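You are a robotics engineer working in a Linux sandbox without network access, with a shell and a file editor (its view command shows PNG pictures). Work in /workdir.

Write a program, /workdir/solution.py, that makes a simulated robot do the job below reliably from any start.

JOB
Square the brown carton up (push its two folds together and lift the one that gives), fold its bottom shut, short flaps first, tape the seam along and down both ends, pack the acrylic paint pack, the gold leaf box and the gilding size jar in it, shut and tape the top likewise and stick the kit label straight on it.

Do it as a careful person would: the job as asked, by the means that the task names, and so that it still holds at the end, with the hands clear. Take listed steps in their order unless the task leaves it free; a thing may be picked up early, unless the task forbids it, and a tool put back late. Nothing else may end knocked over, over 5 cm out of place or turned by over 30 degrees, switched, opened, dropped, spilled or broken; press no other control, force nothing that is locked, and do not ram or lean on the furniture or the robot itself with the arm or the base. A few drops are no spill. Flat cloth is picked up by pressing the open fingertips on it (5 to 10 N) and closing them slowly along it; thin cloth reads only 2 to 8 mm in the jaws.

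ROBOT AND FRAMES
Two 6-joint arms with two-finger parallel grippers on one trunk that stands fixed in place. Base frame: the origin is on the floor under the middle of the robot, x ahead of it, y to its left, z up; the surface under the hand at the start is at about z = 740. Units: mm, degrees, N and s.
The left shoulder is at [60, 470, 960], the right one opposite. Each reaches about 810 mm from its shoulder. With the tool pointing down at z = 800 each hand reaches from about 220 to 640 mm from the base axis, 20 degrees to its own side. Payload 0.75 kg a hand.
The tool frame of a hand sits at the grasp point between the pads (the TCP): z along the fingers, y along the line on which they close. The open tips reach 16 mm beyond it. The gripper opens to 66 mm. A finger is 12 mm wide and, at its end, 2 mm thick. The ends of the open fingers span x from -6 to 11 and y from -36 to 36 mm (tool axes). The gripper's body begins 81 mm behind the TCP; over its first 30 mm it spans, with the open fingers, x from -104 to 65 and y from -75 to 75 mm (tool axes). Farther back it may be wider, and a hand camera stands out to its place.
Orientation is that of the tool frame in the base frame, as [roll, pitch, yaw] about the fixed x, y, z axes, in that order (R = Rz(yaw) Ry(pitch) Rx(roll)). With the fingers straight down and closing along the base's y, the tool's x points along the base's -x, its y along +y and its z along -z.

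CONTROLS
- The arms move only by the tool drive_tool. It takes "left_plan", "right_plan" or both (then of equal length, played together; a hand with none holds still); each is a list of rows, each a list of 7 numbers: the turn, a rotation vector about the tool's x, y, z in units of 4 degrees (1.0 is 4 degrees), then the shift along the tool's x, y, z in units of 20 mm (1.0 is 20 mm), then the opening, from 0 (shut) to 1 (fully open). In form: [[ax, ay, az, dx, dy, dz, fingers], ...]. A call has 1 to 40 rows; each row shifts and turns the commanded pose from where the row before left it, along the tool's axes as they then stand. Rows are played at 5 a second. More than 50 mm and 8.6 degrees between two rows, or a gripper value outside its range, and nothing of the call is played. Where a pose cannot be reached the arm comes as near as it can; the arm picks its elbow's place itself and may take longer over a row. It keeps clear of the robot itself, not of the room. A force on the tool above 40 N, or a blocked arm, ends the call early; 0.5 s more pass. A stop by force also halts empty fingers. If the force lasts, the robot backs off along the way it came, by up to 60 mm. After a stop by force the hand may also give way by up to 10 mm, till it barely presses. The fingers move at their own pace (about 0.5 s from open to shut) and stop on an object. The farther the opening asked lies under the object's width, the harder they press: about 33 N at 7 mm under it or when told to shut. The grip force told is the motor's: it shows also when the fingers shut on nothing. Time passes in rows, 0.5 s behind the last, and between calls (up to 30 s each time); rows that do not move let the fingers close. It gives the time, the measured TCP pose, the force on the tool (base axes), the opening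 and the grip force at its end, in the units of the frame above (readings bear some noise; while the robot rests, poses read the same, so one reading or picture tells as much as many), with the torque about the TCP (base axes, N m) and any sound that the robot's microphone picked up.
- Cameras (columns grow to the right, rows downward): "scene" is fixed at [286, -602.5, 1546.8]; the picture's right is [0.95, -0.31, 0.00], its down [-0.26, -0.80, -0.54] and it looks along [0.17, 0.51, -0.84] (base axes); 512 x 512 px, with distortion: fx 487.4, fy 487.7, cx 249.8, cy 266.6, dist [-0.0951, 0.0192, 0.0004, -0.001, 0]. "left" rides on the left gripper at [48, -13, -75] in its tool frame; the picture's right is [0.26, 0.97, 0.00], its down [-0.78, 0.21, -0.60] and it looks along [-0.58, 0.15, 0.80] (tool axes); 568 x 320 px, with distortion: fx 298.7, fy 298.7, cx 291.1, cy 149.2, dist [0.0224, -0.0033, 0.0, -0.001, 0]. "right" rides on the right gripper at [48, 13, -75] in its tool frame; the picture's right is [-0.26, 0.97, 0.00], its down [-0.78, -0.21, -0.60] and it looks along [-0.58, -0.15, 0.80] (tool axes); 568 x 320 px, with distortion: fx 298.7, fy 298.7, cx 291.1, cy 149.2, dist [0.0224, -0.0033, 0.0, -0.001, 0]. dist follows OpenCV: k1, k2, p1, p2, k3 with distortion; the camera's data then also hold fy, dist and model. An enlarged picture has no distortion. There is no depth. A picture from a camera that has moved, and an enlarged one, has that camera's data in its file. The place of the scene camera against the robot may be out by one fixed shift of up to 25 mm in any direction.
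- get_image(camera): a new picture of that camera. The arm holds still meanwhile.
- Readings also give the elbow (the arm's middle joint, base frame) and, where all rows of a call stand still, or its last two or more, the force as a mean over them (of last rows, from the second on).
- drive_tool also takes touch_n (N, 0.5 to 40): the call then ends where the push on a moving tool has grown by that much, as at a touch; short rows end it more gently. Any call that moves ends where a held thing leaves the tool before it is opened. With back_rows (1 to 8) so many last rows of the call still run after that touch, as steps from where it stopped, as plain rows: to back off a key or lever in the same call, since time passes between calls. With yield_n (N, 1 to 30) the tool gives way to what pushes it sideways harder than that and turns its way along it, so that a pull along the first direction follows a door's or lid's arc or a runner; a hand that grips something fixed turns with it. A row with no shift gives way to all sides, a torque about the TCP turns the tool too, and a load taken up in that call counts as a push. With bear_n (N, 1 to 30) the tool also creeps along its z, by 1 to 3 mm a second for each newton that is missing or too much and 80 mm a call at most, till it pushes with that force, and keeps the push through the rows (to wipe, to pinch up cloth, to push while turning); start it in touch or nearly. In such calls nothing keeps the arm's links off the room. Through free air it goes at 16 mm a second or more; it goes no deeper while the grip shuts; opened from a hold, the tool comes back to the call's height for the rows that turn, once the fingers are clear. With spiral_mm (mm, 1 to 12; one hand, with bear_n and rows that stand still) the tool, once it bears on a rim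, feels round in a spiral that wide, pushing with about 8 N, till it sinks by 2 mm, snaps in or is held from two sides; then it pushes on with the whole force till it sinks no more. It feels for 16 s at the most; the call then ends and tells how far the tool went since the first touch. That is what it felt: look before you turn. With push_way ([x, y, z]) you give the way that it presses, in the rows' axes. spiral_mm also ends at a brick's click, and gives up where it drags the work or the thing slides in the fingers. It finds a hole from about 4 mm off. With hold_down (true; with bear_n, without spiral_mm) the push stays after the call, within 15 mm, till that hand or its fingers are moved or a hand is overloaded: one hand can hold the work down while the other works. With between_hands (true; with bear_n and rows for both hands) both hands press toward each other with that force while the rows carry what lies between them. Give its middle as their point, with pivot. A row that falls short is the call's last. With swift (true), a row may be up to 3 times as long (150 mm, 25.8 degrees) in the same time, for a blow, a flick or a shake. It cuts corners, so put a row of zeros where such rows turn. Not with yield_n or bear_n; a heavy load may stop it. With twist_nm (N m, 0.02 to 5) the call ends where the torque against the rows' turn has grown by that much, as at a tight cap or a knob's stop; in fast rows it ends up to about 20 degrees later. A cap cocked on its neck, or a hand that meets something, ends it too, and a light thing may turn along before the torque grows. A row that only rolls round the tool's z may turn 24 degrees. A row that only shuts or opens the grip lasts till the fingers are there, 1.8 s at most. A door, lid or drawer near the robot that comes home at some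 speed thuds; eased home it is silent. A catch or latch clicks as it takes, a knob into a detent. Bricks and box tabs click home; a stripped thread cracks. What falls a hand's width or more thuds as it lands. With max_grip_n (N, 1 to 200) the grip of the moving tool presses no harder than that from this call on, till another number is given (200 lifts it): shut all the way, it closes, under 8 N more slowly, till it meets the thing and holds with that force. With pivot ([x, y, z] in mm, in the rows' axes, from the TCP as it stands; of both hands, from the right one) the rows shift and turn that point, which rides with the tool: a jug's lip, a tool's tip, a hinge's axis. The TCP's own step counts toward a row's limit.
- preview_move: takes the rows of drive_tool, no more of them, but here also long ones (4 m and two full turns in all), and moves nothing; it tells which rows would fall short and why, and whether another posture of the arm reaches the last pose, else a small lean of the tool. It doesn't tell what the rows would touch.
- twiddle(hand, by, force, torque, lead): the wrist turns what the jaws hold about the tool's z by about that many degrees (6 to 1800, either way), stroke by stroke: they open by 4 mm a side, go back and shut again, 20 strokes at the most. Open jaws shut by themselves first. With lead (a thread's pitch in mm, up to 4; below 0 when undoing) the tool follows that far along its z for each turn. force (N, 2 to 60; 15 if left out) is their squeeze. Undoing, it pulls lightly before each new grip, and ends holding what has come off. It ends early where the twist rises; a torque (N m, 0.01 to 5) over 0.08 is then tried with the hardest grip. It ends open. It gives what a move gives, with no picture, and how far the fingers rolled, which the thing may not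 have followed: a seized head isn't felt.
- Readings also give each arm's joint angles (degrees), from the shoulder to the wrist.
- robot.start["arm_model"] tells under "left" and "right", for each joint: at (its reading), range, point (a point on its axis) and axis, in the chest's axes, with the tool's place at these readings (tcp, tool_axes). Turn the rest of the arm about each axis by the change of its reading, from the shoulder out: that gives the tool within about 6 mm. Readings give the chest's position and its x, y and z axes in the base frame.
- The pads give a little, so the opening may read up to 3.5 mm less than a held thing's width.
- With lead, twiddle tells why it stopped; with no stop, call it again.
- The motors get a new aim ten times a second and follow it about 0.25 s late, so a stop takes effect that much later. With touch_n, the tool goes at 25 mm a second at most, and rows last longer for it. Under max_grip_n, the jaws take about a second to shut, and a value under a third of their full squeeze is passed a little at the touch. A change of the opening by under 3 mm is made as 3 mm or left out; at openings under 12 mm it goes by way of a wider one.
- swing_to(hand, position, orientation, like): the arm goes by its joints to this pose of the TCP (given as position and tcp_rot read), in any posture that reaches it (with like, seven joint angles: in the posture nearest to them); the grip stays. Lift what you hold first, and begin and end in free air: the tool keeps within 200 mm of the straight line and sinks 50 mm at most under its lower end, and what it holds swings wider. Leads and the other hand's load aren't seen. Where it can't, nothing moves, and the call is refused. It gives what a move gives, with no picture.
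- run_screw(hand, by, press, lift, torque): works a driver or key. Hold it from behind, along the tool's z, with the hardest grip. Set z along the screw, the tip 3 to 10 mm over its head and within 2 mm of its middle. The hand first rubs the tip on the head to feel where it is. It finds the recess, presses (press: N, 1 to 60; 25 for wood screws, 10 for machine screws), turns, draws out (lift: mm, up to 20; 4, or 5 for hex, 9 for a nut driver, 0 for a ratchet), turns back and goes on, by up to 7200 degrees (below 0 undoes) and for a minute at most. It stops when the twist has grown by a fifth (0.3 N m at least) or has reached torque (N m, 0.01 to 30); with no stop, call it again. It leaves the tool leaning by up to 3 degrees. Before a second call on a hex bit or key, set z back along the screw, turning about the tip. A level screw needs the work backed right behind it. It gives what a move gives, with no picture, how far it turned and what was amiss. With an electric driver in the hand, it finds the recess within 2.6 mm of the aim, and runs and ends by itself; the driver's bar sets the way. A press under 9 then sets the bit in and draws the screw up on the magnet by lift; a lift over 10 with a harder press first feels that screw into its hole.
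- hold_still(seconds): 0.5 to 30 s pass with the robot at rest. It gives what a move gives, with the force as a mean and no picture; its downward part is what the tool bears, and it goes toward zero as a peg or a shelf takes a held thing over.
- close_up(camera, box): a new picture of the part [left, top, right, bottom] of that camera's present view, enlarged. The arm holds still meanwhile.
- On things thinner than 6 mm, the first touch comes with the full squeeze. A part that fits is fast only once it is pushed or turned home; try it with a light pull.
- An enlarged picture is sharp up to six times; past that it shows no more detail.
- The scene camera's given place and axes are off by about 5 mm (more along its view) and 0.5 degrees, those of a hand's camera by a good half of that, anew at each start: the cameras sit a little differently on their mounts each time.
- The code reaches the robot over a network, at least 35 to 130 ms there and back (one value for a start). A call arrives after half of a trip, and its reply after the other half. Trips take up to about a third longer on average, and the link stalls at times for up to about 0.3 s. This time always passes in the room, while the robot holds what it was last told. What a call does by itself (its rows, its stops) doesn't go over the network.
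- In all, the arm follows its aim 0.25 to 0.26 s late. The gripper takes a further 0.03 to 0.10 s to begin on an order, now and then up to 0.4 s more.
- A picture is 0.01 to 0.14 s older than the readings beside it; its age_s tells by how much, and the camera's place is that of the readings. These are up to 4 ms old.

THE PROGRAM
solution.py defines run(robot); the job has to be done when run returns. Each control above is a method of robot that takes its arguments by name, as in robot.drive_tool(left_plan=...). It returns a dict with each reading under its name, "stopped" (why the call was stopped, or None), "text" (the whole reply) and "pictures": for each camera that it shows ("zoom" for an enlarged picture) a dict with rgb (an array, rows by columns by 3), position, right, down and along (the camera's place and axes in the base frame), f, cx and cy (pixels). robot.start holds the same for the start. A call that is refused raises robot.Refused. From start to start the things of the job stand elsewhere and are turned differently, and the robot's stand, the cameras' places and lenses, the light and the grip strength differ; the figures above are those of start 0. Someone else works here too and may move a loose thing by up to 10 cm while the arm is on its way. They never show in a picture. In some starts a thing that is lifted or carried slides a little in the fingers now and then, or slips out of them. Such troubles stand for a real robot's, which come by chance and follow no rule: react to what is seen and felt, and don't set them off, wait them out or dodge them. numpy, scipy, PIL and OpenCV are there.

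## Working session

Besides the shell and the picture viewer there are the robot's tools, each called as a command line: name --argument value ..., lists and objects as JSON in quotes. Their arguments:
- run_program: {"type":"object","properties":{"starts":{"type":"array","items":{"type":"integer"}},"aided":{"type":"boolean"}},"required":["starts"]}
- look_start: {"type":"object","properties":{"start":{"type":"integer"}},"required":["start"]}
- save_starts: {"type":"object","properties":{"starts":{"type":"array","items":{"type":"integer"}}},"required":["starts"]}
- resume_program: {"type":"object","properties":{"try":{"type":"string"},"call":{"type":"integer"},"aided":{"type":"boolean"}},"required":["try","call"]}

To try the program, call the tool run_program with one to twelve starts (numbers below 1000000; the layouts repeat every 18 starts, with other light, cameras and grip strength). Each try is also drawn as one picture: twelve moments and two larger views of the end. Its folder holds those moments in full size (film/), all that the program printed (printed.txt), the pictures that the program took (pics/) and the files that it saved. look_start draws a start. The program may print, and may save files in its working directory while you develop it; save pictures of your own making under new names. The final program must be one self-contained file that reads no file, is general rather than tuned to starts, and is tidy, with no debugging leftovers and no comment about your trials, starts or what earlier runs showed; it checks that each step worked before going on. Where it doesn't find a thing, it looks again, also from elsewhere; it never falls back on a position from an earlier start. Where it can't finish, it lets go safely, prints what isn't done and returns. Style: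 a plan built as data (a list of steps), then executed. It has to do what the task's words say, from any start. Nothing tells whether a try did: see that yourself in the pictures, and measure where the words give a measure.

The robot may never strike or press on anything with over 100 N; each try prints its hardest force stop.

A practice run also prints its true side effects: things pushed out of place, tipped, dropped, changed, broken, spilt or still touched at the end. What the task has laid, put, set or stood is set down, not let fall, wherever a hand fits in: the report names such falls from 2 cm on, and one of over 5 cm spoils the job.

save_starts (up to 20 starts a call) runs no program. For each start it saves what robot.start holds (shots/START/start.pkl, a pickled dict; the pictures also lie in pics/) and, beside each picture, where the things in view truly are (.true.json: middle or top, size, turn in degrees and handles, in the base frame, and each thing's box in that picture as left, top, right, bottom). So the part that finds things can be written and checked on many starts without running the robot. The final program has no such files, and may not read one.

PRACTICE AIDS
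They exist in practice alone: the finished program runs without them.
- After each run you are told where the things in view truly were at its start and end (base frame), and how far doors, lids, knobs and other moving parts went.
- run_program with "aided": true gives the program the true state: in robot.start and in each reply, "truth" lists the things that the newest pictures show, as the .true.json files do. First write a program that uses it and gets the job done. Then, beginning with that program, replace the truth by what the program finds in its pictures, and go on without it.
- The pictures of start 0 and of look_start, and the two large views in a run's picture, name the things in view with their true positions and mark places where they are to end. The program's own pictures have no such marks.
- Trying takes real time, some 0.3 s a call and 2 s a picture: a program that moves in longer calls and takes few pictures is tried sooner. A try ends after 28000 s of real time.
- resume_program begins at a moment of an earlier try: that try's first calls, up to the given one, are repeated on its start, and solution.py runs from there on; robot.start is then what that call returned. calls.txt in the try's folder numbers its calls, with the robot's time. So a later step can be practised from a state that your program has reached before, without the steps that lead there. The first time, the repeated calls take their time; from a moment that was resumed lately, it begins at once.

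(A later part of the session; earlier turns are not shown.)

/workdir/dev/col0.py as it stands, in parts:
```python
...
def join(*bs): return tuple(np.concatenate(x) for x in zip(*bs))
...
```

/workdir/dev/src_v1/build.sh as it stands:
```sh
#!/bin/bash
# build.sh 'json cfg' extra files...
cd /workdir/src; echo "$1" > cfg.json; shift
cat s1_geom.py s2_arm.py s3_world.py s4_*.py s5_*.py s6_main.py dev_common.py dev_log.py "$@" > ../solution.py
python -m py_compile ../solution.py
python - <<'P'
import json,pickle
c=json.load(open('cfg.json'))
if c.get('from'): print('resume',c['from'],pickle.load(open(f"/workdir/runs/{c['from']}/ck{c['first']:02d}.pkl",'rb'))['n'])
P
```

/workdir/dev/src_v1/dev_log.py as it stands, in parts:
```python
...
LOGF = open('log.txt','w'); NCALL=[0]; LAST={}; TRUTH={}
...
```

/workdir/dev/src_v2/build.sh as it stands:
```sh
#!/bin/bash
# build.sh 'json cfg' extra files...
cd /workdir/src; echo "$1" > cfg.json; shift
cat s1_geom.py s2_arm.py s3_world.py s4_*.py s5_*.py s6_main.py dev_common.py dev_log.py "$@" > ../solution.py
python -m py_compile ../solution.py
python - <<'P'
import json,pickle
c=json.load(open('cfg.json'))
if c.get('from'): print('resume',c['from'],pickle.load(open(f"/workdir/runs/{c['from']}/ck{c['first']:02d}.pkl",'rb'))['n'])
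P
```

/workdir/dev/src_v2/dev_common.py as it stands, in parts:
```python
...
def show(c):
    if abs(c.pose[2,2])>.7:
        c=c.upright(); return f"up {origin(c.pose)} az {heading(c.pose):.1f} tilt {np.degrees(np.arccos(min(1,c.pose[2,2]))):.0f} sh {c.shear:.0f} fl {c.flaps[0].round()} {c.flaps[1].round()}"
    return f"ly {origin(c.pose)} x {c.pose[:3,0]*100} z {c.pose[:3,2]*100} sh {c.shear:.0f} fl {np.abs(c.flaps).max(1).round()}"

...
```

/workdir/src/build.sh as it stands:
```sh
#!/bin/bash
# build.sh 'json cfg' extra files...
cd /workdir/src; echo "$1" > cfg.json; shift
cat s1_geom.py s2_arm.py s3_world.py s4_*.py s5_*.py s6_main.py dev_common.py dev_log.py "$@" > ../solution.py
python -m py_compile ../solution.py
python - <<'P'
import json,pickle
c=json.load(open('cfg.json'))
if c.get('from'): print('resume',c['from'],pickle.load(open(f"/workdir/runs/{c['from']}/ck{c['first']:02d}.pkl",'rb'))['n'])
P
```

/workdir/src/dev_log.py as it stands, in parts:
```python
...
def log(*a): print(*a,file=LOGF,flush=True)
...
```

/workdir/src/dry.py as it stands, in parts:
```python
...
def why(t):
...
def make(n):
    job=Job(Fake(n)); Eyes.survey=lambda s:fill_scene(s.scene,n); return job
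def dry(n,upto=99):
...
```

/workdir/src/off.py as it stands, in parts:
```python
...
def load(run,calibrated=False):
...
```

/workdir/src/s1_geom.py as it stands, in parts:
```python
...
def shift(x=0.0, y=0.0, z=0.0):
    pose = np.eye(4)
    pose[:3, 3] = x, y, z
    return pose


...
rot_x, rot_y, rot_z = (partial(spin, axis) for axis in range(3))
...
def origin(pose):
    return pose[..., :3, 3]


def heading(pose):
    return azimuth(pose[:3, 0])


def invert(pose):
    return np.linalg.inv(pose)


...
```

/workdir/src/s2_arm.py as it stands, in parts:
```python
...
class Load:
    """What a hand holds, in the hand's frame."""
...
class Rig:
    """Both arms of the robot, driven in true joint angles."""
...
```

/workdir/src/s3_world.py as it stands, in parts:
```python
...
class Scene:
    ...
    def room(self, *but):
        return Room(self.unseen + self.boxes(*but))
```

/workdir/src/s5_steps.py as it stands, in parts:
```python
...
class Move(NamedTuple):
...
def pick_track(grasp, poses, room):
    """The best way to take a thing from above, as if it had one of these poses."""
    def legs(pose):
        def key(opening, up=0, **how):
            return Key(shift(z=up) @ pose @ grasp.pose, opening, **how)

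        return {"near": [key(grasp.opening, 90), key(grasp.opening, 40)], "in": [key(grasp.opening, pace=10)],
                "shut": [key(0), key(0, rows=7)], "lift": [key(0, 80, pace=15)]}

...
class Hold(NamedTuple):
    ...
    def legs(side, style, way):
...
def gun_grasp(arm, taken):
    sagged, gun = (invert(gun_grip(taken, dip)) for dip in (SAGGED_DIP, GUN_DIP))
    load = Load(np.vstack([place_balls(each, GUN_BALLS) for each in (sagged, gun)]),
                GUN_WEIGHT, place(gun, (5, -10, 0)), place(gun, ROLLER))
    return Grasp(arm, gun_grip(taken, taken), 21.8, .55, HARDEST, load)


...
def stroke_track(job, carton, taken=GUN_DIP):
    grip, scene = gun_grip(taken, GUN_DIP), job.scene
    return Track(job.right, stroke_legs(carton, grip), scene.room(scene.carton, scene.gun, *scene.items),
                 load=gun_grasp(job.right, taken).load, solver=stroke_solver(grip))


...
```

```bash
cd /workdir/src; sed -n 481,950p s5_steps.py
```

```text
def fold_short_flaps(job):
    carton = job.scene.carton
    move = job.reach(carton, lambda: short_flap_move(job, carton), "fold the short flaps")
    job.play("fold", *move.tracks)
    job.scene.carton = carton.with_flaps((LEFT, RIGHT), SHORT_REST)
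    job.rig.wait(20)
    job.play("leave", *move.tracks)


def top_of(carton):
    return carton.pose @ shift(z=LONG_HINGE)


FLAP_STYLES = list(itertools.product((28, 45), (180, 0)))


def flap_grip(pose, side, angle, pitch, roll):
    """The hand on a long flap's side edge: on the near flap from the left (side 1) or on the far
    one from the right (side -1)."""
    return (pose @ shift(0, side * WIDTH / 2, LONG_HINGE) @ rot_x(side * angle)
            @ shift(side * 84, side * CARD / 2, 52) @ aim(90 + 90 * side, pitch, roll))


def long_flap_legs(carton, side, last, pitch, roll, from_above):
    first = carton.flaps[0, NEAR if side > 0 else FAR]

    def key(angle, grip, out=0, up=0, **how):
        return Key(shift(z=up) @ flap_grip(carton.pose, side, angle, pitch, roll) @ back(out), grip, **how)

    return {"near": [key(first, .5, *((0, off - 5) if from_above else (off, 0))) for off in (55, 40)],
            "in": [key(first, .5, pace=10)],
            "shut": [key(first, 0), key(first, 0, rows=5)],
            "fold": [key(angle, 0) for angle in np.linspace(first, last, 18)[1:]],
            "leave": [key(last, .22, rows=3), key(last, .22, 55)]}


def closing_move(job, carton):
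    """Tracks to hold the short flaps, fold the near and the far flap and cover both."""
    top, room = top_of(carton), work_room(job.scene)

    def holding(up, press=0, dip=90, **how):
        return Key(top @ shift(0, -25, up) @ aim(-90, dip), 1, -press * Z, **how)

    def covering(across, up, press=0, grip=1, rows=4):
        return Key(top @ shift(62, across, up) @ aim(168, 48), grip, -press * Z, rows=rows)

    above = holding(100, dip=72)
    hold = {"near": [above, holding(35)], "press": [holding(-9, 2, pace=8)],
            "leave": [holding(35, pace=15), above]}
    cover = {"near": [covering(10, 100), covering(10, 75, rows=1)],
             "catch": [covering(10, 52), covering(7, 38, 1), covering(2, 27, 2)],
             "press": [covering(-2, 12, 5), covering(-2, 6, 12), covering(-2, 9, 24, .8, 5)]}
    near, far = (best_track(arm, (long_flap_legs(carton, arm.side, last, *style, from_above)
                                  for from_above in (False, True) for style in FLAP_STYLES), room)
                 for arm, last in ((job.left, 76), (job.right, 66)))
    return Move((Track(job.right, hold, room), near, far, Track(job.left, cover, room)))


def check_pinch(*arms):
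    require(all(1 < arm.width < 6 for arm in arms), "the jaws have missed a flap")


def fold_long_flaps(job):
    """The left hand stays on the flaps, which would spring open without it."""
    scene = job.scene

    def fold(track, wall, angle):
        job.play("in", track)
        job.play("shut", track, max_grip_n=HARDEST)
        check_pinch(track.arm)
        job.play("fold", track)
        scene.carton = scene.carton.with_flaps([wall], angle)

    hold, near, far, cover = job.reach(
        scene.carton, lambda: closing_move(job, scene.carton), "fold the long flaps").tracks
    job.play("press", hold)
    fold(near, NEAR, 76)
    scene.carton = scene.carton.with_flaps((LEFT, RIGHT), 88)
    job.play("leave", hold)
    job.approach(far)
    fold(far, FAR, 66)
    job.play("leave", near)
    scene.carton = scene.carton.with_flaps([NEAR], 45)
    job.approach(cover)
    job.play("catch", cover)
    job.play("leave", far)
    job.play("press", cover)
    scene.carton = scene.carton.with_flaps(range(4), 90)


SPREAD, SPREAD_REST = -70.0, -32.0


def spread_move(job, carton, walls):
    """The hands push two opposite flaps outward from within, one against the other."""
    angles = np.linspace(0, SPREAD, 8)

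    def legs(side, wall, dip, roll):
        def key(angle, force=0, off=0, up=0, **how):
            flap = carton.with_flaps([wall], angle).boxes()[3 * wall + 1].pose
            pose = carton.pose @ aim(90 + 90 * side, dip, roll)
            pose[:3, 3] = place(flap, (0, CARD / 2 + 6 + off, 15)) + up * Z
            return Key(pose, 0, -force * flap[:3, 1], **how)

        return {"near": [key(0, off=14, up=70), key(0, off=14)],
                "spread": [key(angle, min(7, -angle / 7), rows=3) for angle in angles],
                "leave": [key(angle, off=3, rows=2) for angle in angles[:2:-1]]
                + [key(angles[3], off=12, up=70)]}

    room = work_room(job.scene)
    styles = ((62, 0), (62, 180)) if NEAR in walls else ((78, 90), (78, -90))
    return Move(tuple(best_track(arm, (legs(arm.side, wall, *style) for style in styles), room)
                      for arm, wall in zip(job.rig.arms, walls)),
                tuple(carton.with_flaps(walls, angle) for angle in angles[::2])).heeding(room.boxes)


def spread_flaps(job, walls):
    carton = job.scene.carton
    move = job.reach(carton, lambda: spread_move(job, carton, walls), "spread the flaps")
    job.play("spread", *move.tracks)
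    job.scene.carton = carton.with_flaps(walls, SPREAD_REST)
    job.rig.wait(5)
    job.play("leave", *move.tracks)


def packing_move(job, carton):
    moves = [spread_move(job, carton, walls) for walls in ((NEAR, FAR), (LEFT, RIGHT))]
    return Move(sum((m.tracks for m in moves), ()), (carton.with_flaps(range(4), SPREAD),),
                min(m.limit for m in moves))


# ---------------------------------------------------------------------------- taping

# The angle between fingers and handle: for taping, and once the gun has sagged in a weak grip.
GUN_DIP, SAGGED_DIP = 55.0, 40.0
TAB = 47.0      # tape down each end


def gun_grip(taken, dip):
    """The hand in the gun's frame, once the gun has swivelled from one dip to the other."""
    depth = 21.5 / sin(taken)
    return shift(-27 - depth * cos(taken), -18, 0) @ aim(0, dip, 180) @ shift(z=depth)


def gun_grasp(arm, taken):
    sagged, gun = (invert(gun_grip(taken, dip)) for dip in (SAGGED_DIP, GUN_DIP))
    load = Load(np.vstack([place_balls(each, GUN_BALLS) for each in (sagged, gun)]),
                GUN_WEIGHT, place(gun, (5, -10, 0)), place(gun, ROLLER))
    return Grasp(arm, gun_grip(taken, taken), 21.8, .55, HARDEST, load)


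def yielding_path(arm, poses, joints, point, axle):
    """Refine a joint path so that `point` of the hand keeps to its way, while the hand's turn
    gives a little, most about `axle`, to carry the wrist smoothly through its straight posture."""
    wanted, axles = place(poses, [point])[:, 0], poses[:, :3, :3] @ axle
    stiffness = np.eye(3) / .7 + axles[:, :, None] * axles[:, None] * (1 / 3 - 1 / .7)
    smooth = (vec(.3, .3, .3, 1, .3, 1) / 6) ** 2

    def assess(joints):
        links = arm.links(joints)
        spot, axes = place(links[:, 5], [point])[:, 0], arm.axes(links)
        turned = np.einsum("nij,nj->ni", stiffness, turn_of(links[:, 5] @ invert(poses)))
        errors = np.hstack([(spot - wanted) * 10, turned])
        slopes = np.concatenate([10 * np.radians(np.cross(axes, spot[:, None] - origin(links))),
                                 axes @ stiffness], -1)
        return (errors ** 2).sum() + (smooth * np.diff(joints, axis=0) ** 2).sum(), errors, slopes

    damping, (cost, errors, slopes) = 1.0, assess(joints)
    for _ in range(60):
        steps = np.pad(np.diff(joints, axis=0), ((1, 1), (0, 0)))
        gradient = np.einsum("nij,nj->ni", slopes, errors) + smooth * (steps[:-1] - steps[1:])
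        blocks = slopes @ np.swapaxes(slopes, 1, 2) + np.diag(2 * smooth + damping)
        bands = np.zeros((7, len(joints), 6))
        bands[6] = -smooth
        for k in range(6):
            bands[k, :, :6 - k] = np.diagonal(blocks, -k, 1, 2)
        trial = joints - solveh_banded(bands.reshape(7, -1), gradient.ravel(), lower=True).reshape(-1, 6)
        result = assess(trial)
        if result[0] < cost:
            settled = np.abs(trial - joints).max() < .02
            joints, (cost, errors, slopes), damping = trial, result, max(damping / 3, 1e-3)
            if settled:
                break
        else:
            damping *= 5
    return joints, np.abs(errors).max()


def stroke_solver(grip):
    point, axle = place(invert(grip), ROLLER), grip[2, :3]

    def solver(arm, poses):
        plain = arm.solve(poses)
        exact = [arm.follow(poses, first) for first in plain[:, 0]]
        paths = [path for path in exact if np.abs(path[:, 4]).min() > 25]
        if paths:
            return paths
        for twist in (90, -90):
            guess = plain[0] * (1, 1, 1, 0, 0, 0) + (0, 0, 0, twist, 0, 0)
            rest = invert(arm.hand(guess)) @ poses
            guess[:, 4] = azimuth(rest[:, [2, 0], 2].T)
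            rest = rot_y(-guess[:, 4]) @ rest
            guess[:, 5] = np.unwrap(arm.sense[5] * azimuth(rest[:, :2, 0].T), period=360)
            exact.append(guess)
        refined = [yielding_path(arm, poses, guess, point, axle) for guess in exact]
        return [path for path, error in refined if error < 4] or exact[:2]

    return solver


def stroke_legs(carton, grip):
    """The gun's nose is laid against the near wall, which undoes any sag. The roller then goes up
    the right end, along the seam and down the left end, and the gun tips forward to cut the tape."""
    top, corner = top_of(carton) @ shift(z=CARD / 2), LENGTH / 2 + CARD
    side = corner + ROLLER_RADIUS

    def key(along, up, slant, push=0, press=0, across=0, aside=0, **how):
        gun = top @ shift(along, across, up) @ rot_y(-slant) @ rot_x(-90) @ shift(*-ROLLER)
        return Key(gun @ grip, 0, top[:3, :3] @ (push, -aside, -press), **how)

    def seating(off, up=-20, along=-80, **how):
        return key(along, up, -85, across=WIDTH / 2 + CARD + GUN_HEIGHT + ROLLER[2] + off, **how)

    def rounding(end, angle, slant):
        return key(end * corner + ROLLER_RADIUS * sin(angle), ROLLER_RADIUS * cos(angle), slant,
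                   -4 * sin(angle), 4 * cos(angle))

    def cutting(slant, push=0, away=0):
        blade = (rot_y(-slant) @ rot_x(-90))[0, :3] @ (BLADE - ROLLER)
        return key(corner + max(ROLLER_RADIUS, -blade) + away, -TAB - away / 4, slant, -push, pace=6)

    return {
        "near": [seating(70, 30), seating(62)],
        "seat": [seating(0, aside=1, pace=6), seating(0, aside=1, rows=3)],
        "round": [seating(20), seating(20, along=-side - 35), key(-side - 35, -30, -85, across=40),
                  key(-side - 20, -TAB, -85)],
        "start": [key(-side, -TAB, -85, pace=6), key(-side, -TAB, -85, 4, rows=3),
                  key(-side, 0, -90, 4, pace=5)]
        + [key(-corner + along, up, -90, push, press, rows=2) for along, up, push, press in (
            (-11, 8, 3, 0), (-8, 14, 2, 0), (-3, 17, 1, 0), (3, 16, 0, 3), (8, 13, 0, 8))]
        + [key(0, ROLLER_RADIUS, -94, 0, 8, pace=8)],
        "finish": [key(30, ROLLER_RADIUS, -95, 0, 8, pace=8),
                   key(corner - 4, ROLLER_RADIUS, -133, 0, 8, pace=4)]
        + [rounding(1, angle, -135 - angle / 9) for angle in range(0, 91, 15)]
        + [key(side, -TAB, -145, -4, pace=5)],
        "cut": [cutting(slant, 4) for slant in range(-142, -114, 3)],
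        "leave": [cutting(-115, away=35), key(side + 45, 20, -115)]}


def stroke_track(job, carton, taken=GUN_DIP):
    grip, scene = gun_grip(taken, GUN_DIP), job.scene
    return Track(job.right, stroke_legs(carton, grip), scene.room(scene.carton, scene.gun, *scene.items),
                 load=gun_grasp(job.right, taken).load, solver=stroke_solver(grip))


def steadying(carton):
    def key(up, press=0, **how):
        return Key(top_of(carton) @ shift(60, -58, up) @ aim(126, 46), 0, -press * Z, **how)

    return {"near": [key(40), key(30)], "press": [key(9), key(9, 12, rows=4)],
            "leave": [key(9, rows=3), key(40)]}


def sealing_move(job, carton):
    """All that it takes to shut and tape the carton where it stands, to rate the place."""
    tracks = closing_move(job, carton).tracks + short_flap_move(job, carton).tracks
    tracks += (Track(job.left, steadying(carton), work_room(job.scene)),)
    if Move(tracks).spare > 0:
        strayed = carton.at(shift(8, 8) @ carton.pose @ rot_z(-7))
        tracks += (stroke_track(job, strayed),)
    return Move(tracks, (carton,)).heeding(job.scene.boxes(carton, *job.scene.items))


def tape_seam(job):
    scene, gun = job.scene, job.scene.gun

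    def option(taken):
        grasp = gun_grasp(job.right, taken)
        handle = shift(*origin(grasp.pose))
        askew = (gun.pose @ handle @ rot_z(turn) @ invert(handle) for turn in (0, 6, -6, 12, -12))
        return Move((pick_track(grasp, askew, scene.room(gun)), stroke_track(job, scene.carton, taken)),
                    grasp=grasp)

    steady = feasible(Track(job.left, steadying(scene.carton), work_room(scene)), "hold the carton")
    move = job.reach(gun, lambda: best_of(map(option, (GUN_DIP, 50, 46))), "tape the seam", hands=1)
    fetch, stroke = move.tracks
    job.pick_up(gun, move.grasp, fetch)
    job.approach(stroke)
    job.check_hold()
    job.play("seat", stroke)
    job.play("round", stroke)
    job.rig.settle(job.right)
    job.play("start", stroke)
    job.draw_back(job.left, [(50, 0)])
    job.approach(steady)
    job.play("press", steady)
    job.play("finish", stroke)
    job.play("cut", stroke)
    job.play("leave", stroke)
    job.play("leave", steady)
    job.put_back()
    scene.seams += 1


def tow_to_sealing(job):
    carton = job.scene.carton.with_flaps((NEAR, FAR), -8)
    relocate(job, tow_move, [carton.moved_to(*p) for p in sealing_places(job.scene)], sealing_move,
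             "shut and tape the carton")


# ---------------------------------------------------------------------------- the items

ITEM_GRIP, ITEM_BITE = 10.0, 14.0       # squeeze, and how far the fingertips reach down the sides


def item_grasps(arm, item, turns):
    """Ways to hold the item with the jaws across its width."""
    points = item.box(np.eye(4)).dots(28)
    if not item.turns:
        points = np.vstack([place(rot_z(a), points * (.71, .71, 1)) for a in (0, 30, 60)])
    room_along = (item.size[0] - item.size[1]) / 3
    for tilt, turn, along in itertools.product(
            (0, 14, -14, 26, -26), turns, sorted({0, room_along, -room_along}, key=abs)):
        grip = shift(along, 0, item.size[2] - ITEM_BITE) @ aim(turn, 90 - tilt)
        held = place(invert(grip), points)
        yield Grasp(arm, grip, item.size[1] - 1, 1.0, ITEM_GRIP, Load(as_balls(held), 1.0, held.mean(0)))


def item_pick(scene, item, grasp):
    """The best way to the item; a round one may be taken from any side."""
    turns = (0, 180) if item.turns else range(0, 360, 30)
    return pick_track(grasp, (item.pose @ rot_z(turn) for turn in turns), scene.room(item))


def move_item(job, item, plan, what):
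    """Pick the item up and set it down, as the two tracks of the plan have it; returns its pose."""
    move = job.reach(item, plan, what, hands=1)
    job.pick_up(item, move.grasp, move.tracks[0])
    return job.set_down(move.tracks[1])


def set_aside(job, items, moves):
    """Move one of the items to a free spot on the left of the table."""
    scene = job.scene
    _, item = best_of(((item_pick(scene, item, grasp), item) for item in items
                       for grasp in item_grasps(job.left, item, [0])), lambda option: option[0].spare)
    room = scene.room(item)

    def free_poses():
        for y in np.arange(scene.left_edge - 35, 100, -25):
            for x, turn in itertools.product(np.arange(scene.near_edge + 40, 600, 25), (0, 180, 90, 270)):
                pose = shift(x, y, TABLE) @ rot_z(turn)
                foot = as_balls(item.box(pose).dots(20))
                if (foot[:, 0].min() > scene.near_edge + 12 and foot[:, 1].max() < scene.left_edge - 10
                        and gaps(foot, room.boxes) > 35
                        and not any(move.touches(item.at(pose)) for move in moves)):
                    yield pose

    def plan():
        move = best_of(Move((item_pick(scene, item, grasp),), grasp=grasp)
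                       for grasp in item_grasps(job.left, item, [0]))
        put = best_of(put_track(move.grasp, pose, room) for pose in free_poses())
        return put and move._replace(tracks=move.tracks + (put,))

    pose = move_item(job, item, plan, f"set the {item.name} aside")
    item.pose = shift(*pose[:2, 3], TABLE) @ rot_z(heading(pose))
    job.eyes.find(item)


def pack_item(job, index):
    scene = job.scene
    item, carton = scene.items[index], scene.carton
    packed = [other.box(carton.pose @ other.slot) for other in scene.items if other.slot is not None]
    above_floor = [panel for i, panel in enumerate(carton.boxes()) if i % 3 < 2]
    room = Room(scene.room(carton, item).boxes + above_floor + packed)
    along, across = item.spot
    slots = [shift(s, l, CARD / 2 - SHORT_HINGE) @ rot_z(90)
             for s in (along, -along) for l in {across, -across}]
    slots = [slot for slot in slots if gaps(as_balls(item.box(carton.pose @ slot).dots(20)), packed) > 0]

    def option(lean, grasp, slot):
        edge = math.copysign(item.size[1] / 2, slot[0, 3])
        leaning = slot @ shift(y=edge) @ rot_x(-math.copysign(lean, edge)) @ shift(y=-edge)
        put = put_track(grasp, carton.pose @ leaning, room, clear=150)
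        return Move((item_pick(scene, item, grasp), put) if put.spare > 0 else (put,), grasp=grasp)

    def plan():
        choices = itertools.product((9, 14), item_grasps(job.left, item, (0, 180)), slots)
        return best_of(itertools.starmap(option, choices))

    job.eyes.rest(job.right, origin(carton.pose))
    spot = origin(invert(carton.pose) @ move_item(job, item, plan, f"pack the {item.name}"))
    item.slot = min(slots, key=lambda slot: np.linalg.norm(origin(slot) - spot))


# ---------------------------------------------------------------------------- the label

LABEL_BITE, LABEL_ACROSS = 14.0, 31.0


def peeling_legs(feeder, roll):
    def key(ahead, up, grip=0, dip=22, **how):
        return Key(feeder @ shift(LABEL_EDGE + LABEL_BITE + ahead, 0, FEEDER_HEIGHT + up)
                   @ aim(0, dip, roll), grip, **how)

    return {"near": [key(-60, 60, .45), key(-35, 8, .45)], "in": [key(0, 3, .45, pace=8)],
            "shut": [key(0, 5), key(0, 5, rows=5)],
            "peel": [key(6, 16, dip=34, pace=4), key(18, 40, dip=45, pace=4),
                     key(36, 78, dip=45, pace=4), key(36, 130, dip=45, pace=8)]}


def laying_legs(spot, roll):
    """The label's far end touches first; the hand then comes down in an arc about that end."""
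    free = LABEL_LENGTH - LABEL_BITE - 2

    def key(angle, grip=0, out=0, up=0, **how):
        tip = shift(LABEL_LENGTH / 2 - free * cos(angle) - out, 0, free * sin(angle) + up)
        return Key(spot @ tip @ aim(0, 28, roll), grip, **how)

    return {"near": [key(41, up=50), key(41, up=18)],
            "lay": [key(41, pace=3)] + [key(angle, rows=2) for angle in range(35, 4, -5)],
            "leave": [key(5, .2, up=6, rows=4), key(5, .2, 22, 6, pace=3), key(5, .2, 60, 40)]}


def dabbing_legs(spot, dip):
    def dab(along):
        def key(up, press=0, **how):
            return Key(spot @ shift(along, 0, up) @ aim(180, dip), .6, -press * Z, **how)

        return [key(25), key(5, pace=8), key(5, 12, rows=4), key(5, rows=2), key(25), key(60)]

    first = dab(42)
    return {"near": [first[5], first[0]], "press": first[1:3],
            "dab": first[3:5] + [key for along in (14, -14, -42) for key in dab(along)[:5]]
            + dab(-42)[5:]}


def label_move(job, spot):
    room = work_room(job.scene)
    sheet = Load(as_balls(np.array([(x, 0, z) for x in (-38, 38) for z in (0, 50, 100)], float), 10))

    def option(roll):
        return Move((Track(job.left, peeling_legs(job.scene.feeder.pose, roll),
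                           job.scene.room(job.scene.feeder)),
                     Track(job.left, laying_legs(spot, roll), room, load=sheet),
                     best_track(job.right, (dabbing_legs(spot, dip) for dip in (58, 50, 68)), room)))

    return best_of(map(option, (90, -90)))


def stick_label(job):
    spot = top_of(job.scene.carton) @ shift(0, LABEL_ACROSS, CARD / 2) @ rot_z(180)
    peel, lay, dab = job.reach(
        job.scene.feeder, lambda: label_move(job, spot), "stick the label on", hands=1).tracks
    job.play("in", peel)
    job.play("shut", peel, max_grip_n=HARDEST)
    job.play("peel", peel)
    job.left.load = lay.load
    job.approach(lay)
    job.play("lay", lay)
    job.left.load = Load()
    job.approach(dab)
    job.play("press", dab)
    job.play("leave", lay)
    job.play("dab", dab)
```

```bash
cd /workdir/src; cat dry.py; export OMP_NUM_THREADS=1 OPENBLAS_NUM_THREADS=1; ./build.sh '{"rec":1,"from":"060_start36","first":6,"upto":7,"setbacks":0,"snap":["lift","seat","round","start","finish","cut","down"],"watch":["red tape gun"],"zoom":[100,120,400,420],"mute":["in","shut"]}'; time python dry.py 13 -v | cut -c1-200 | tail -30
```

```text
"""planning dry run: python dry.py layouts [-v]"""
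import sys
for f in('s1_geom','s2_arm','s3_world','s4_1pic','s4_2eyes','s5_steps','s6_main','dev_common'): exec(compile(open(f'/workdir/src/{f}.py').read(),f,'exec'))
V='-v' in sys.argv
class Fake:
    class Refused(Exception): pass
    def __init__(s,n): s.start=pickle.load(open(f'/workdir/shots/{n}/start.pkl','rb'))
ROWS=[0]; NEAR_ARMS=[99,'']; STEP=['']
def drive(self,rows,**o):
    n=len(next(iter(rows.values()))); ROWS[0]+=n+3
    B=[a.balls(rows[a][:,:6],rows[a][:,6]) if a in rows else a.body()[None] for a in self.arms]
    g=ball_gaps(*B).min()
    if g<NEAR_ARMS[0]: NEAR_ARMS[:]=g,STEP[0]
    for a,r in rows.items():
        if np.abs(r[0,:6]-a.row[:6]).max()>36: print('   !! jump',STEP[0],a.name,a.row[:6],r[0,:6])
        a.row=r[-1].copy(); a.read=a.row[:6].copy(); a.width=max(a.row[6]*JAWS,0)
        if a.row[6]==0: a.width=3
Grasp.holds=True; Rig.drive=drive; Rig.wait=lambda s,t:None
for k in('find','confirm'): setattr(Eyes,k,lambda s,*a,**k:True)
_T=Track.__init__
def _init(s,arm,legs,room,*a,**k): s.room=room; _T(s,arm,legs,room,*a,**k)
Track.__init__=_init
def why(t):
    if t.rows is None: return t.arm.name[0]+':reach'
    Q=t.rows[:,:6]; js=joint_spare(Q)
    leg=lambda i:next(n for n,sp in t.spans.items() if i<sp[-1].stop)
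    if js<=t.spare+.01:
        m=np.minimum(Q-JOINT_LOW-3,JOINT_HIGH-Q-3); m[:,2]=Q[:,2]-22; m[1:]=np.minimum(m[1:],35-np.abs(np.diff(Q,axis=0))); i,j=np.unravel_index(m.argmin(),m.shape)
        return f'{t.arm.name[0]}:q{j+1}={Q[i,j]:.0f}@{leg(i)}'
    B=t.balls(); i=t.room.gaps(B).argmin(); b=B[i,FIRST_FOREARM_BALL:]; D=np.array([x.distance(b[:,:3])-b[:,3] for x in t.room.boxes]); k,j=np.unravel_index(D.argmin(),D.shape)
    if D.min()-3>t.spare+.01: return f'{t.arm.name[0]}:table@{leg(i)}'
    return f'{t.arm.name[0]}:box{origin(t.room.boxes[k].pose).round().astype(int)}ball{j}@{leg(i)}'
_f=feasible; LOG=[]
def feasible(o,what):
    if o is not None and (V or o.spare<8): LOG.append(f'{what}: {o.spare:.0f}'+''.join(' '+why(t) for t in getattr(o,'tracks',[o]) if t.spare<8)+(f' lim {o.limit:.0f}' if getattr(o,'limit',99)<8 else ''))
    return _f(o,what)
def make(n):
    job=Job(Fake(n)); Eyes.survey=lambda s:fill_scene(s.scene,n); return job
def dry(n,upto=99):
    job=make(n); t0=time.time(); ROWS[0]=0; NEAR_ARMS[:]=99,''; LOG.clear(); places=[]
    for st in PLAN[:upto]:
        STEP[0]=st.name; t=time.time()
        try: st.do(job); require(st.check(job),'check')
        except Trouble as e: print(n,'FAIL',st.name,e,LOG); return job
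        c=job.scene.carton
        if 'ready' in st.name: places.append((*origin(c.base if c.shear<45 else c.pose)[:2].round().astype(int).tolist(),round(heading(c.pose))))
        if V: print(f'{st.name:30s} {time.time()-t:.1f}s',show(c),LOG); LOG.clear()
    print(n,f'ok {time.time()-t0:.0f}s sim {ROWS[0]/5:.0f}s arms {NEAR_ARMS[0]:.0f} ({NEAR_ARMS[1]})',places,LOG); return job
if __name__=='__main__' and len(sys.argv)>1:
    for n in (range(18) if sys.argv[1]=='all' else map(int,sys.argv[1].split(','))): dry(n)
resume 060_start36 227
find the things                0.0s ly [ 410.  -200.   746.1] x [   0. -100.    0.] z [-100.   -0.    0.] sh 2 fl [0. 0.] []
lay the flat carton ready      15.1s ly [ 375.  -235.   746.1] x [   0. -100.    0.] z [-100.   -0.    0.] sh 2 fl [0. 0.] ['square the carton: 10', 'set the gold leaf box aside: 12', 'square the cart
square the carton up           0.1s ly [ 375.  -160.   818.5] x [   0. -100.    0.] z [-100.   -0.    0.] sh 90 fl [0. 0.] ['square the carton: 11']
stand it bottom up             5.0s up [ 365.  -160.   866.5] az 120.0 tilt 0 sh 90 fl [0. 0. 0. 0.] [0. 0. 0. 0.] ['turn the carton: 11', 'turn the carton: 11']
fold the short bottom flaps    0.1s up [ 365.  -160.   866.5] az 120.0 tilt 0 sh 90 fl [ 0. 76.  0. 76.] [0. 0. 0. 0.] ['fold the short flaps: 12']
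fold the long bottom flaps     0.2s up [ 365.  -160.   866.5] az 120.0 tilt 0 sh 90 fl [90. 90. 90. 90.] [0. 0. 0. 0.] ['fold the long flaps: 12']
tape the bottom                1.0s up [ 365.  -160.   866.5] az 120.0 tilt 0 sh 90 fl [90. 90. 90. 90.] [0. 0. 0. 0.] ['hold the carton: 12', 'tape the seam: 12', 'draw back: 12', 'put the tape gun b
lay it on its side             2.7s ly [355.  -20.  818.5] x [ -0. 100.  -0.] z [100.   0.   0.] sh 90 fl [90.  0.] ['turn the carton: 10', 'set the acrylic paint pack aside: 12', 'set the gold leaf b
stand it top up                1.2s up [345.   10.  792.2] az 90.0 tilt 0 sh 90 fl [0. 0. 0. 0.] [90. 90. 90. 90.] ['turn the carton: 10', 'turn the carton: 10']
spread the long flaps          0.2s up [345.   10.  792.2] az 90.0 tilt 0 sh 90 fl [-32.   0. -32.   0.] [90. 90. 90. 90.] ['spread the flaps: 12']
spread the short flaps         0.1s up [345.   10.  792.2] az 90.0 tilt 0 sh 90 fl [-32. -32. -32. -32.] [90. 90. 90. 90.] ['spread the flaps: 12']
pack the acrylic paint pack    0.8s up [345.   10.  792.2] az 90.0 tilt 0 sh 90 fl [-32. -32. -32. -32.] [90. 90. 90. 90.] ['pack the acrylic paint pack: 3 l:box[422  10 792]ball22@open']
pack the gold leaf box         0.8s up [345.   10.  792.2] az 90.0 tilt 0 sh 90 fl [-32. -32. -32. -32.] [90. 90. 90. 90.] ['pack the gold leaf box: 3 l:box[345  48 761]ball46@open']
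pack the gilding size jar      0.4s up [345.   10.  792.2] az 90.0 tilt 0 sh 90 fl [-32. -32. -32. -32.] [90. 90. 90. 90.] ['pack the gilding size jar: 5 l:box[345  48 761]ball34@open']
draw it over for taping        1.2s up [ 365.  -160.   792.2] az 124.0 tilt 0 sh 90 fl [ -8. -32.  -8. -32.] [90. 90. 90. 90.] ['shut and tape the carton: 12', 'shut and tape the carton: 12']
fold the short top flaps       0.1s up [ 365.  -160.   792.2] az 124.0 tilt 0 sh 90 fl [-8. 76. -8. 76.] [90. 90. 90. 90.] ['fold the short flaps: 12']
fold the long top flaps        0.3s up [ 365.  -160.   792.2] az 124.0 tilt 0 sh 90 fl [90. 90. 90. 90.] [90. 90. 90. 90.] ['fold the long flaps: 12']
tape the top                   0.8s up [ 365.  -160.   792.2] az 124.0 tilt 0 sh 90 fl [90. 90. 90. 90.] [90. 90. 90. 90.] ['hold the carton: 12', 'tape the seam: 12', 'draw back: 12', 'put the tape g
stick the label on             0.1s up [ 365.  -160.   792.2] az 124.0 tilt 0 sh 90 fl [90. 90. 90. 90.] [90. 90. 90. 90.] ['stick the label on: 12']
13 ok 30s sim 811s arms -15 (tape the bottom) [(375, -160, -90)] []
real	0m31.162s
user	0m30.302s
sys	0m0.235s
```

```bash
cd /workdir/src; export OMP_NUM_THREADS=1 OPENBLAS_NUM_THREADS=1; cat > /tmp/g1.py <<'E'
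import sys; sys.argv=['x']
exec(open('/workdir/src/dry.py').read())
_p=Rig.play
def play(s,*legs,**o):
    NEAR_ARMS[:]=99,''; _p(s,*legs,**o)
    if NEAR_ARMS[0]<15: print(STEP[0],legs[0].name,[l.arm.name for l in legs],round(NEAR_ARMS[0]))
Rig.play=play
dry(13,7)
E
python /tmp/g1.py
```

```text
tape the bottom finish ['right'] -15
tape the bottom cut ['right'] 0
tape the bottom leave ['right'] -6
tape the bottom leave ['left'] -6
13 ok 21s sim 273s arms 99 () [(375, -160, -90)] []
```

resume_program --try "060_start36" --call 227 --aided true

```text
start 36: the program crashed; ended at 552 s after 0 calls; force stops 0; side effects: kit carton back bottom is still touched; kit carton front bottom is still touched; picture: runs/065_start36/film.png
truly, at the start (base frame, mm): brown carton middle [408.0, -153.0, 742.0], turned -72.0 degrees; acrylic paint pack middle [326.0, 235.0, 754.0], turned -7.0 degrees; brown carton inside top [366.0, -167.0, 818.0], turned -72.0 degrees; gold leaf box middle [314.0, 109.0, 756.0], turned 82.0 degrees; gilding size jar middle [406.0, 82.0, 760.0], turned -163.0 degrees; kit label middle [539.0, 113.0, 815.0], turned -102.0 degrees; brown carton left bottom flap middle [318.0, -151.0, 748.0], turned to 0.0 degrees (shut 90.0, open 0.0); brown carton front bottom flap middle [324.0, -181.0, 742.0], turned to 0.0 degrees (shut 90.0, open 0.0); brown carton left wall middle [399.0, -125.0, 748.0], turned to 2.0 degrees (shut 90.0, open 0.0); brown carton left top flap middle [480.0, -98.0, 748.0], turned to 0.0 degrees (shut 90.0, open 0.0); brown carton front top flap middle [493.0, -126.0, 742.0], turned to 0.0 degrees (shut 90.0, open 0.0); brown carton back bottom flap middle [370.0, -323.0, 751.0], turned to 0.0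 degrees (shut 90.0, open 0.0); brown carton back wall middle [455.0, -296.0, 751.0], turned to 178.0 degrees (shut 90.0, open 0.0); brown carton back top flap middle [539.0, -268.0, 751.0], turned to 0.0 degrees (shut 90.0, open 0.0); label feeder middle [564.0, 108.0, 777.0], turned -102.0 degrees
truly, at the end (base frame, mm): brown carton middle [300.0, -153.0, 869.0], turned -65.0 degrees; acrylic paint pack middle [326.0, 235.0, 754.0], turned -7.0 degrees; brown carton inside top [369.0, -120.0, 913.0], turned -65.0 degrees; gold leaf box middle [287.0, 386.0, 756.0], turned 180.0 degrees; gilding size jar middle [413.0, 411.0, 761.0], turned -163.0 degrees; kit label middle [539.0, 113.0, 815.0], turned -102.0 degrees; brown carton left bottom flap middle [340.0, -59.0, 914.0], turned to 89.5 degrees (shut 90.0, open 0.0); brown carton front bottom flap middle [334.0, -136.0, 922.0], turned to 85.4 degrees (shut 90.0, open 0.0); brown carton left wall middle [325.0, -26.0, 866.0], turned to 88.7 degrees (shut 90.0, open 0.0); brown carton back bottom flap middle [405.0, -106.0, 921.0], turned to 87.8 degrees (shut 90.0, open 0.0); brown carton back wall middle [440.0, -91.0, 869.0], turned to 91.3 degrees (shut 90.0, open 0.0); brown carton right bottom flap middle [399.0, -183.0, 917.0], turned to 89.6 degrees (shut 90.0, open 0.0); brown carton left top flap middle [326.0, -27.0, 781.0], turned to 0.0 degrees (shut 90.0, open 0.0); brown carton right wall middle [415.0, -219.0, 871.0], turned to 88.7 degrees (shut 90.0, open 0.0); brown carton front top flap middle [300.0, -156.0, 780.0], turned to -0.8 degrees (shut 90.0, open 0.0); brown carton back top flap middle [440.0, -94.0, 780.0], turned to 2.5 degrees (shut 90.0, open 0.0)
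truly, parts that move: brown carton left bottom flap turns from 90 (shut) to 0 (open) degrees: 0 at the start, 0 to 89.5 on the way, 89.5 at the end; brown carton front bottom flap turns from 90 (shut) to 0 (open) degrees: 0 at the start, 0 to 85.4 on the way, 85.4 at the end; brown carton left wall turns from 90 (shut) to 0 (open) degrees: 2 at the start, 2 to 88.7 on the way, 88.7 at the end; brown carton left top flap turns from 90 (shut) to 0 (open) degrees: 0 at the start, 0 to 0 on the way, 0 at the end; brown carton front top flap turns from 90 (shut) to 0 (open) degrees: 0 at the start, -0.8 to 0 on the way, -0.8 at the end; brown carton back bottom flap turns from 90 (shut) to 0 (open) degrees: 0 at the start, 0 to 87.8 on the way, 87.8 at the end; brown carton back wall turns from 90 (shut) to 0 (open) degrees: 178 at the start, 91.3 to 178 on the way, 91.3 at the end; brown carton back top flap turns from 90 (shut) to 0 (open) degrees: 0 at the start, 0 to 2.5 on the way, 2.5 at the end
Traceback (most recent call last):
  File "solution.py", line 2668, in run
    for step in work_through(job,plan): print('Not done:',step.name)
                ~~~~~~~~~~~~^^^^^^^^^^
  File "solution.py", line 2454, in work_through
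    step.do(job)
    ~~~~~~~^^^^^
  File "solution.py", line 2660, in do
    def do(job): log(f'== {i} {step.name} (call {NCALL[0]}, t {LAST.get("time",0):.0f}, real {time.time()-T0:.0f})'); step.do(job)
                 ~~~^^^^^^^^^^^^^^^^^^^^^^^^^^^^^^^^^^^^^^^^^^^^^^^^^^^^^^^^^^^^^^^^^^^^^^^^^^^^^^^^^^^^^^^^^^^^^^^^
  File "solution.py", line 2544, in log
    def log(*a): print(*a,file=LOGF,flush=True)
                 ~~~~~^^^^^^^^^^^^^^^^^^^^^^^^^
TypeError: run.<locals>.say() got an unexpected keyword argument 'file'

During handling of the above exception, another exception occurred:

Traceback (most recent call last):
  File "solution.py", line 2673, in run
    log(traceback.format_exc(limit=-4)); snap(job.rig,'fail')
    ~~~^^^^^^^^^^^^^^^^^^^^^^^^^^^^^^^^
  File "solution.py", line 2544, in log
    def log(*a): print(*a,file=LOGF,flush=True)
                 ~~~~~^^^^^^^^^^^^^^^^^^^^^^^^^
TypeError: run.<locals>.say() got an unexpected keyword argument 'file'
```

```bash
cd /workdir/src; export OMP_NUM_THREADS=1 OPENBLAS_NUM_THREADS=1; python - <<'E'
s=open('dev_log.py').read()
s=s.replace("def log(*a): print(*a,file=LOGF,flush=True)","def log(*a): LOGF.write(' '.join(map(str,a))+'\\n'); LOGF.flush()")
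open('dev_log.py','w').write(s)
E
./build.sh '{"rec":1,"from":"060_start36","first":6,"upto":7,"setbacks":0,"snap":["lift","seat","round","start","finish","cut","down"],"watch":["red tape gun"],"zoom":[100,120,400,420],"mute":["in","shut"]}'; cat /tmp/ed.py; sed -i 's/^_p=Rig.play/SAGGED_DIP=55\n_p=Rig.play/' /tmp/g1.py; python /tmp/g1.py
```

```text
resume 060_start36 227
def sub(f,a,b,n=1):
    s=open('/workdir/src/'+f).read(); assert s.count(a)>=1,(f,a); open('/workdir/src/'+f,'w').write(s.replace(a,b) if n==0 else s.replace(a,b,n))
def between(f,a,b,new):
    s=open('/workdir/src/'+f).read(); i=s.index(a); j=s.index(b,i) if b else len(s); open('/workdir/src/'+f,'w').write(s[:i]+new+s[j:])
13 ok 22s sim 273s arms 99 () [(375, -160, -90)] []
```

resume_program --try "060_start36" --call 227 --aided true

```text
start 36: the program ran to its end; ended at 552 s after 1 calls; force stops 0; side effects: kit carton back bottom is still touched; kit carton front bottom is still touched; picture: runs/066_start36/film.png
truly, at the start (base frame, mm): brown carton middle [408.0, -153.0, 742.0], turned -72.0 degrees; acrylic paint pack middle [326.0, 235.0, 754.0], turned -7.0 degrees; brown carton inside top [366.0, -167.0, 818.0], turned -72.0 degrees; gold leaf box middle [314.0, 109.0, 756.0], turned 82.0 degrees; gilding size jar middle [406.0, 82.0, 760.0], turned -163.0 degrees; kit label middle [539.0, 113.0, 815.0], turned -102.0 degrees; brown carton left bottom flap middle [318.0, -151.0, 748.0], turned to 0.0 degrees (shut 90.0, open 0.0); brown carton front bottom flap middle [324.0, -181.0, 742.0], turned to 0.0 degrees (shut 90.0, open 0.0); brown carton left wall middle [399.0, -125.0, 748.0], turned to 2.0 degrees (shut 90.0, open 0.0); brown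 carton left top flap middle [480.0, -98.0, 748.0], turned to 0.0 degrees (shut 90.0, open 0.0); brown carton front top flap middle [493.0, -126.0, 742.0], turned to 0.0 degrees (shut 90.0, open 0.0); brown carton back bottom flap middle [370.0, -323.0, 751.0], turned to 0.0 degrees (shut 90.0, open 0.0); brown carton back wall middle [455.0, -296.0, 751.0], turned to 178.0 degrees (shut 90.0, open 0.0); brown carton back top flap middle [539.0, -268.0, 751.0], turned to 0.0 degrees (shut 90.0, open 0.0); label feeder middle [564.0, 108.0, 777.0], turned -102.0 degrees
truly, at the end (base frame, mm): brown carton middle [300.0, -153.0, 869.0], turned -65.0 degrees; acrylic paint pack middle [326.0, 235.0, 754.0], turned -7.0 degrees; brown carton inside top [369.0, -120.0, 913.0], turned -65.0 degrees; gold leaf box middle [287.0, 386.0, 756.0], turned 180.0 degrees; gilding size jar middle [413.0, 411.0, 761.0], turned -163.0 degrees; kit label middle [539.0, 113.0, 815.0], turned -102.0 degrees; brown carton left bottom flap middle [340.0, -59.0, 914.0], turned to 89.5 degrees (shut 90.0, open 0.0); brown carton front bottom flap middle [334.0, -136.0, 922.0], turned to 85.5 degrees (shut 90.0, open 0.0); brown carton left wall middle [325.0, -26.0, 866.0], turned to 88.7 degrees (shut 90.0, open 0.0); brown carton back bottom flap middle [405.0, -106.0, 921.0], turned to 87.8 degrees (shut 90.0, open 0.0); brown carton back wall middle [440.0, -91.0, 869.0], turned to 91.3 degrees (shut 90.0, open 0.0); brown carton right bottom flap middle [399.0, -183.0, 917.0], turned to 89.6 degrees (shut 90.0, open 0.0); brown carton left top flap middle [326.0, -27.0, 781.0], turned to 0.0 degrees (shut 90.0, open 0.0); brown carton right wall middle [415.0, -219.0, 871.0],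 turned to 88.7 degrees (shut 90.0, open 0.0); brown carton front top flap middle [300.0, -156.0, 780.0], turned to -0.8 degrees (shut 90.0, open 0.0); brown carton back top flap middle [440.0, -94.0, 780.0], turned to 2.5 degrees (shut 90.0, open 0.0)
truly, parts that move: brown carton left bottom flap turns from 90 (shut) to 0 (open) degrees: 0 at the start, 0 to 89.5 on the way, 89.5 at the end; brown carton front bottom flap turns from 90 (shut) to 0 (open) degrees: 0 at the start, 0 to 85.5 on the way, 85.5 at the end; brown carton left wall turns from 90 (shut) to 0 (open) degrees: 2 at the start, 2 to 88.7 on the way, 88.7 at the end; brown carton left top flap turns from 90 (shut) to 0 (open) degrees: 0 at the start, 0 to 0 on the way, 0 at the end; brown carton front top flap turns from 90 (shut) to 0 (open) degrees: 0 at the start, -0.8 to 0 on the way, -0.8 at the end; brown carton back bottom flap turns from 90 (shut) to 0 (open) degrees: 0 at the start, 0 to 87.8 on the way, 87.8 at the end; brown carton back wall turns from 90 (shut) to 0 (open) degrees: 178 at the start, 91.3 to 178 on the way, 91.3 at the end; brown carton back top flap turns from 90 (shut) to 0 (open) degrees: 0 at the start, 0 to 2.5 on the way, 2.5 at the end
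Setback at 'tape the bottom': no room or reach to tape the seam
```

```bash
cd /workdir/src; export OMP_NUM_THREADS=1 OPENBLAS_NUM_THREADS=1; cat ../runs/066_start36/log.txt; cat off.py; cat > /tmp/g2.py <<'E'
import sys; sys.argv=['x']
exec(open('/workdir/src/dry.py').read())
def from_ck(run,k):
    job=make(0); S=pickle.load(open(f'/workdir/runs/{run}/ck{k:02d}.pkl','rb'))
    def dec(v):
        if isinstance(v,tuple) and v and isinstance(v[0],str) and v[0]=='@': return globals()[v[1]](**{k:dec(x) for k,x in v[2].items()})
        if isinstance(v,list): return [dec(x) for x in v]
        return v
    for a in job.rig.arms:
        for k,v in S['arms'][a.name].items(): setattr(a,k,Load(**v) if k=='load' else v)
    for k,v in S['scene'].items(): setattr(job.scene,k,dec(v))
    return job
E
cat > /tmp/g3.py <<'E'
exec(open('/tmp/g2.py').read())
job=from_ck('060_start36',6); scene=job.scene; gun=scene.gun; print(show(scene.carton),origin(gun.pose),heading(gun.pose))
for taken in(55,50,46):
    grasp=gun_grasp(job.right,taken); handle=shift(*origin(grasp.pose))
    p=pick_track(grasp,(gun.pose @ handle @ rot_z(turn) @ invert(handle) for turn in (0, 6, -6, 12, -12)),scene.room(gun)); s=stroke_track(job,scene.carton,taken)
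    print(taken,p.spare,why(p),s.spare,why(s))
E
python /tmp/g3.py
```

```text
== 6 tape the bottom (call 227, t 0, real 0)
!! Setback at 'tape the bottom': no room or reach to tape the seam
       true
enough
"""offline vision helpers"""
import sys,glob,copy
for f in ['s1_geom.py','s2_arm.py','s3_world.py']+sorted(glob.glob('/workdir/src/s4_*.py'))+['dev_common.py']: exec(compile(open(f if f[0]=='/' else '/workdir/src/'+f).read(),f,'exec'))
class Fake:
    class Refused(Exception): pass
    def __init__(s,start): s.start=start
def load(run,calibrated=False):
    D=pickle.load(open(glob.glob(f'/workdir/runs/{run}*/rec.pkl')[0],'rb')); rig=Rig(Fake(D['start'])); E=Eyes(rig,Scene())
    cams={'scene':E.fixed,**{a.name:c for a,c in E.hands.items()}}; P=[]
    def setcal(v):
        rows=v[12:].reshape(5,6).copy(); E.fixed.error=rows[0]
        for i,(a,c) in enumerate(E.hands.items()): a.offsets,c.error=rows[1+i],rows[3+i]
    for r in D['rec']:
        if r['tag'] not in('start','first','cal'): setcal(D['values'])
        c=cams[r['cam']]
        if c.arm: c.arm.read=r['read']
        p=Picture(c,r['shot'],r['body']); p.tag=r['tag']; p.shot=r['shot']; P.append(p)
    if not calibrated: setcal(D['values']*0)
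    E.setcal=setcal
    return E,P,D
def sheet(ims,cols,name='a'):
    w=max(i.shape[1] for i in ims); rows=[]
    for i in range(0,len(ims),cols):
        r=ims[i:i+cols]; c=np.zeros((max(x.shape[0] for x in r),w*cols,3),np.uint8)
        for j,x in enumerate(r): c[:x.shape[0],j*w:j*w+x.shape[1]]=x
        rows.append(c)
    cv2.imwrite(f'/workdir/v/{name}.jpg',np.vstack(rows),[1,90])
def free_camera(p,boxes):
    """the picture's own camera correction against the boxes"""
    keep=p.camera.error.copy()
    def sk(v): p.camera.error=keep+v; return boxes
    r=fit([p],sk,vec(30,30,30,5,5,5),(25,14,8,5,3,3),ROBOT_BOXES); sk(r.values); pose=p.pose; p.camera.error=keep
    return pose,r
def dec(v):
    if isinstance(v,tuple) and v and isinstance(v[0],str) and v[0]=='@': return globals()[v[1]](**{k:dec(x) for k,x in v[2].items() if v[1]=='Box' or k in globals()[v[1]].__dataclass_fields__})
    if isinstance(v,list): return [dec(x) for x in v]
    return v
def replay(run,ck=1):
    """eyes with the checkpoint's state, and a loader for recorded pictures"""
    d=f'/workdir/runs/{run}'; rig=Rig(Fake(pickle.load(open(d+'/start.pkl','rb')))); E=Eyes(rig,Scene()); S=pickle.load(open(f'{d}/ck{ck:02d}.pkl','rb'))
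    for a in rig.arms: a.offsets=S['arms'][a.name]['offsets']
    for k,v in S['scene'].items(): setattr(E.scene,k,dec(v))
    cams={'scene':E.fixed,**{a.name:c for a,c in E.hands.items()}}
    for c,v in zip(cams.values(),S['cams']): c.error,c.mount,c.table_tone=v
    def pics(lo,hi):
        out=[]
        for f in sorted(glob.glob(d+'/p[0-9]*.pkl')):
            n=int(f[-8:-4])
            if lo<=n<=hi:
                r=pickle.load(open(f,'rb')); c=cams[r['cam']]
                if c.arm: c.arm.read=r['read']
                p=Picture(c,r['shot'],r['body']); p.shot=r['shot']; p.n=n; out.append(p)
        return out
    return E,pics,S
up [ 369.6 -125.2  866.5] az 114.7 tilt 0 sh 90 fl [90. 90. 90. 90.] [2. 1. 0. 0.] [ 459.8 -556.   769. ] 35.08342616932888
55 12.0 r:table@in -inf r:reach
50 12.0 r:table@in -inf r:reach
46 9.202796979809591 r:table@in -inf r:reach
```

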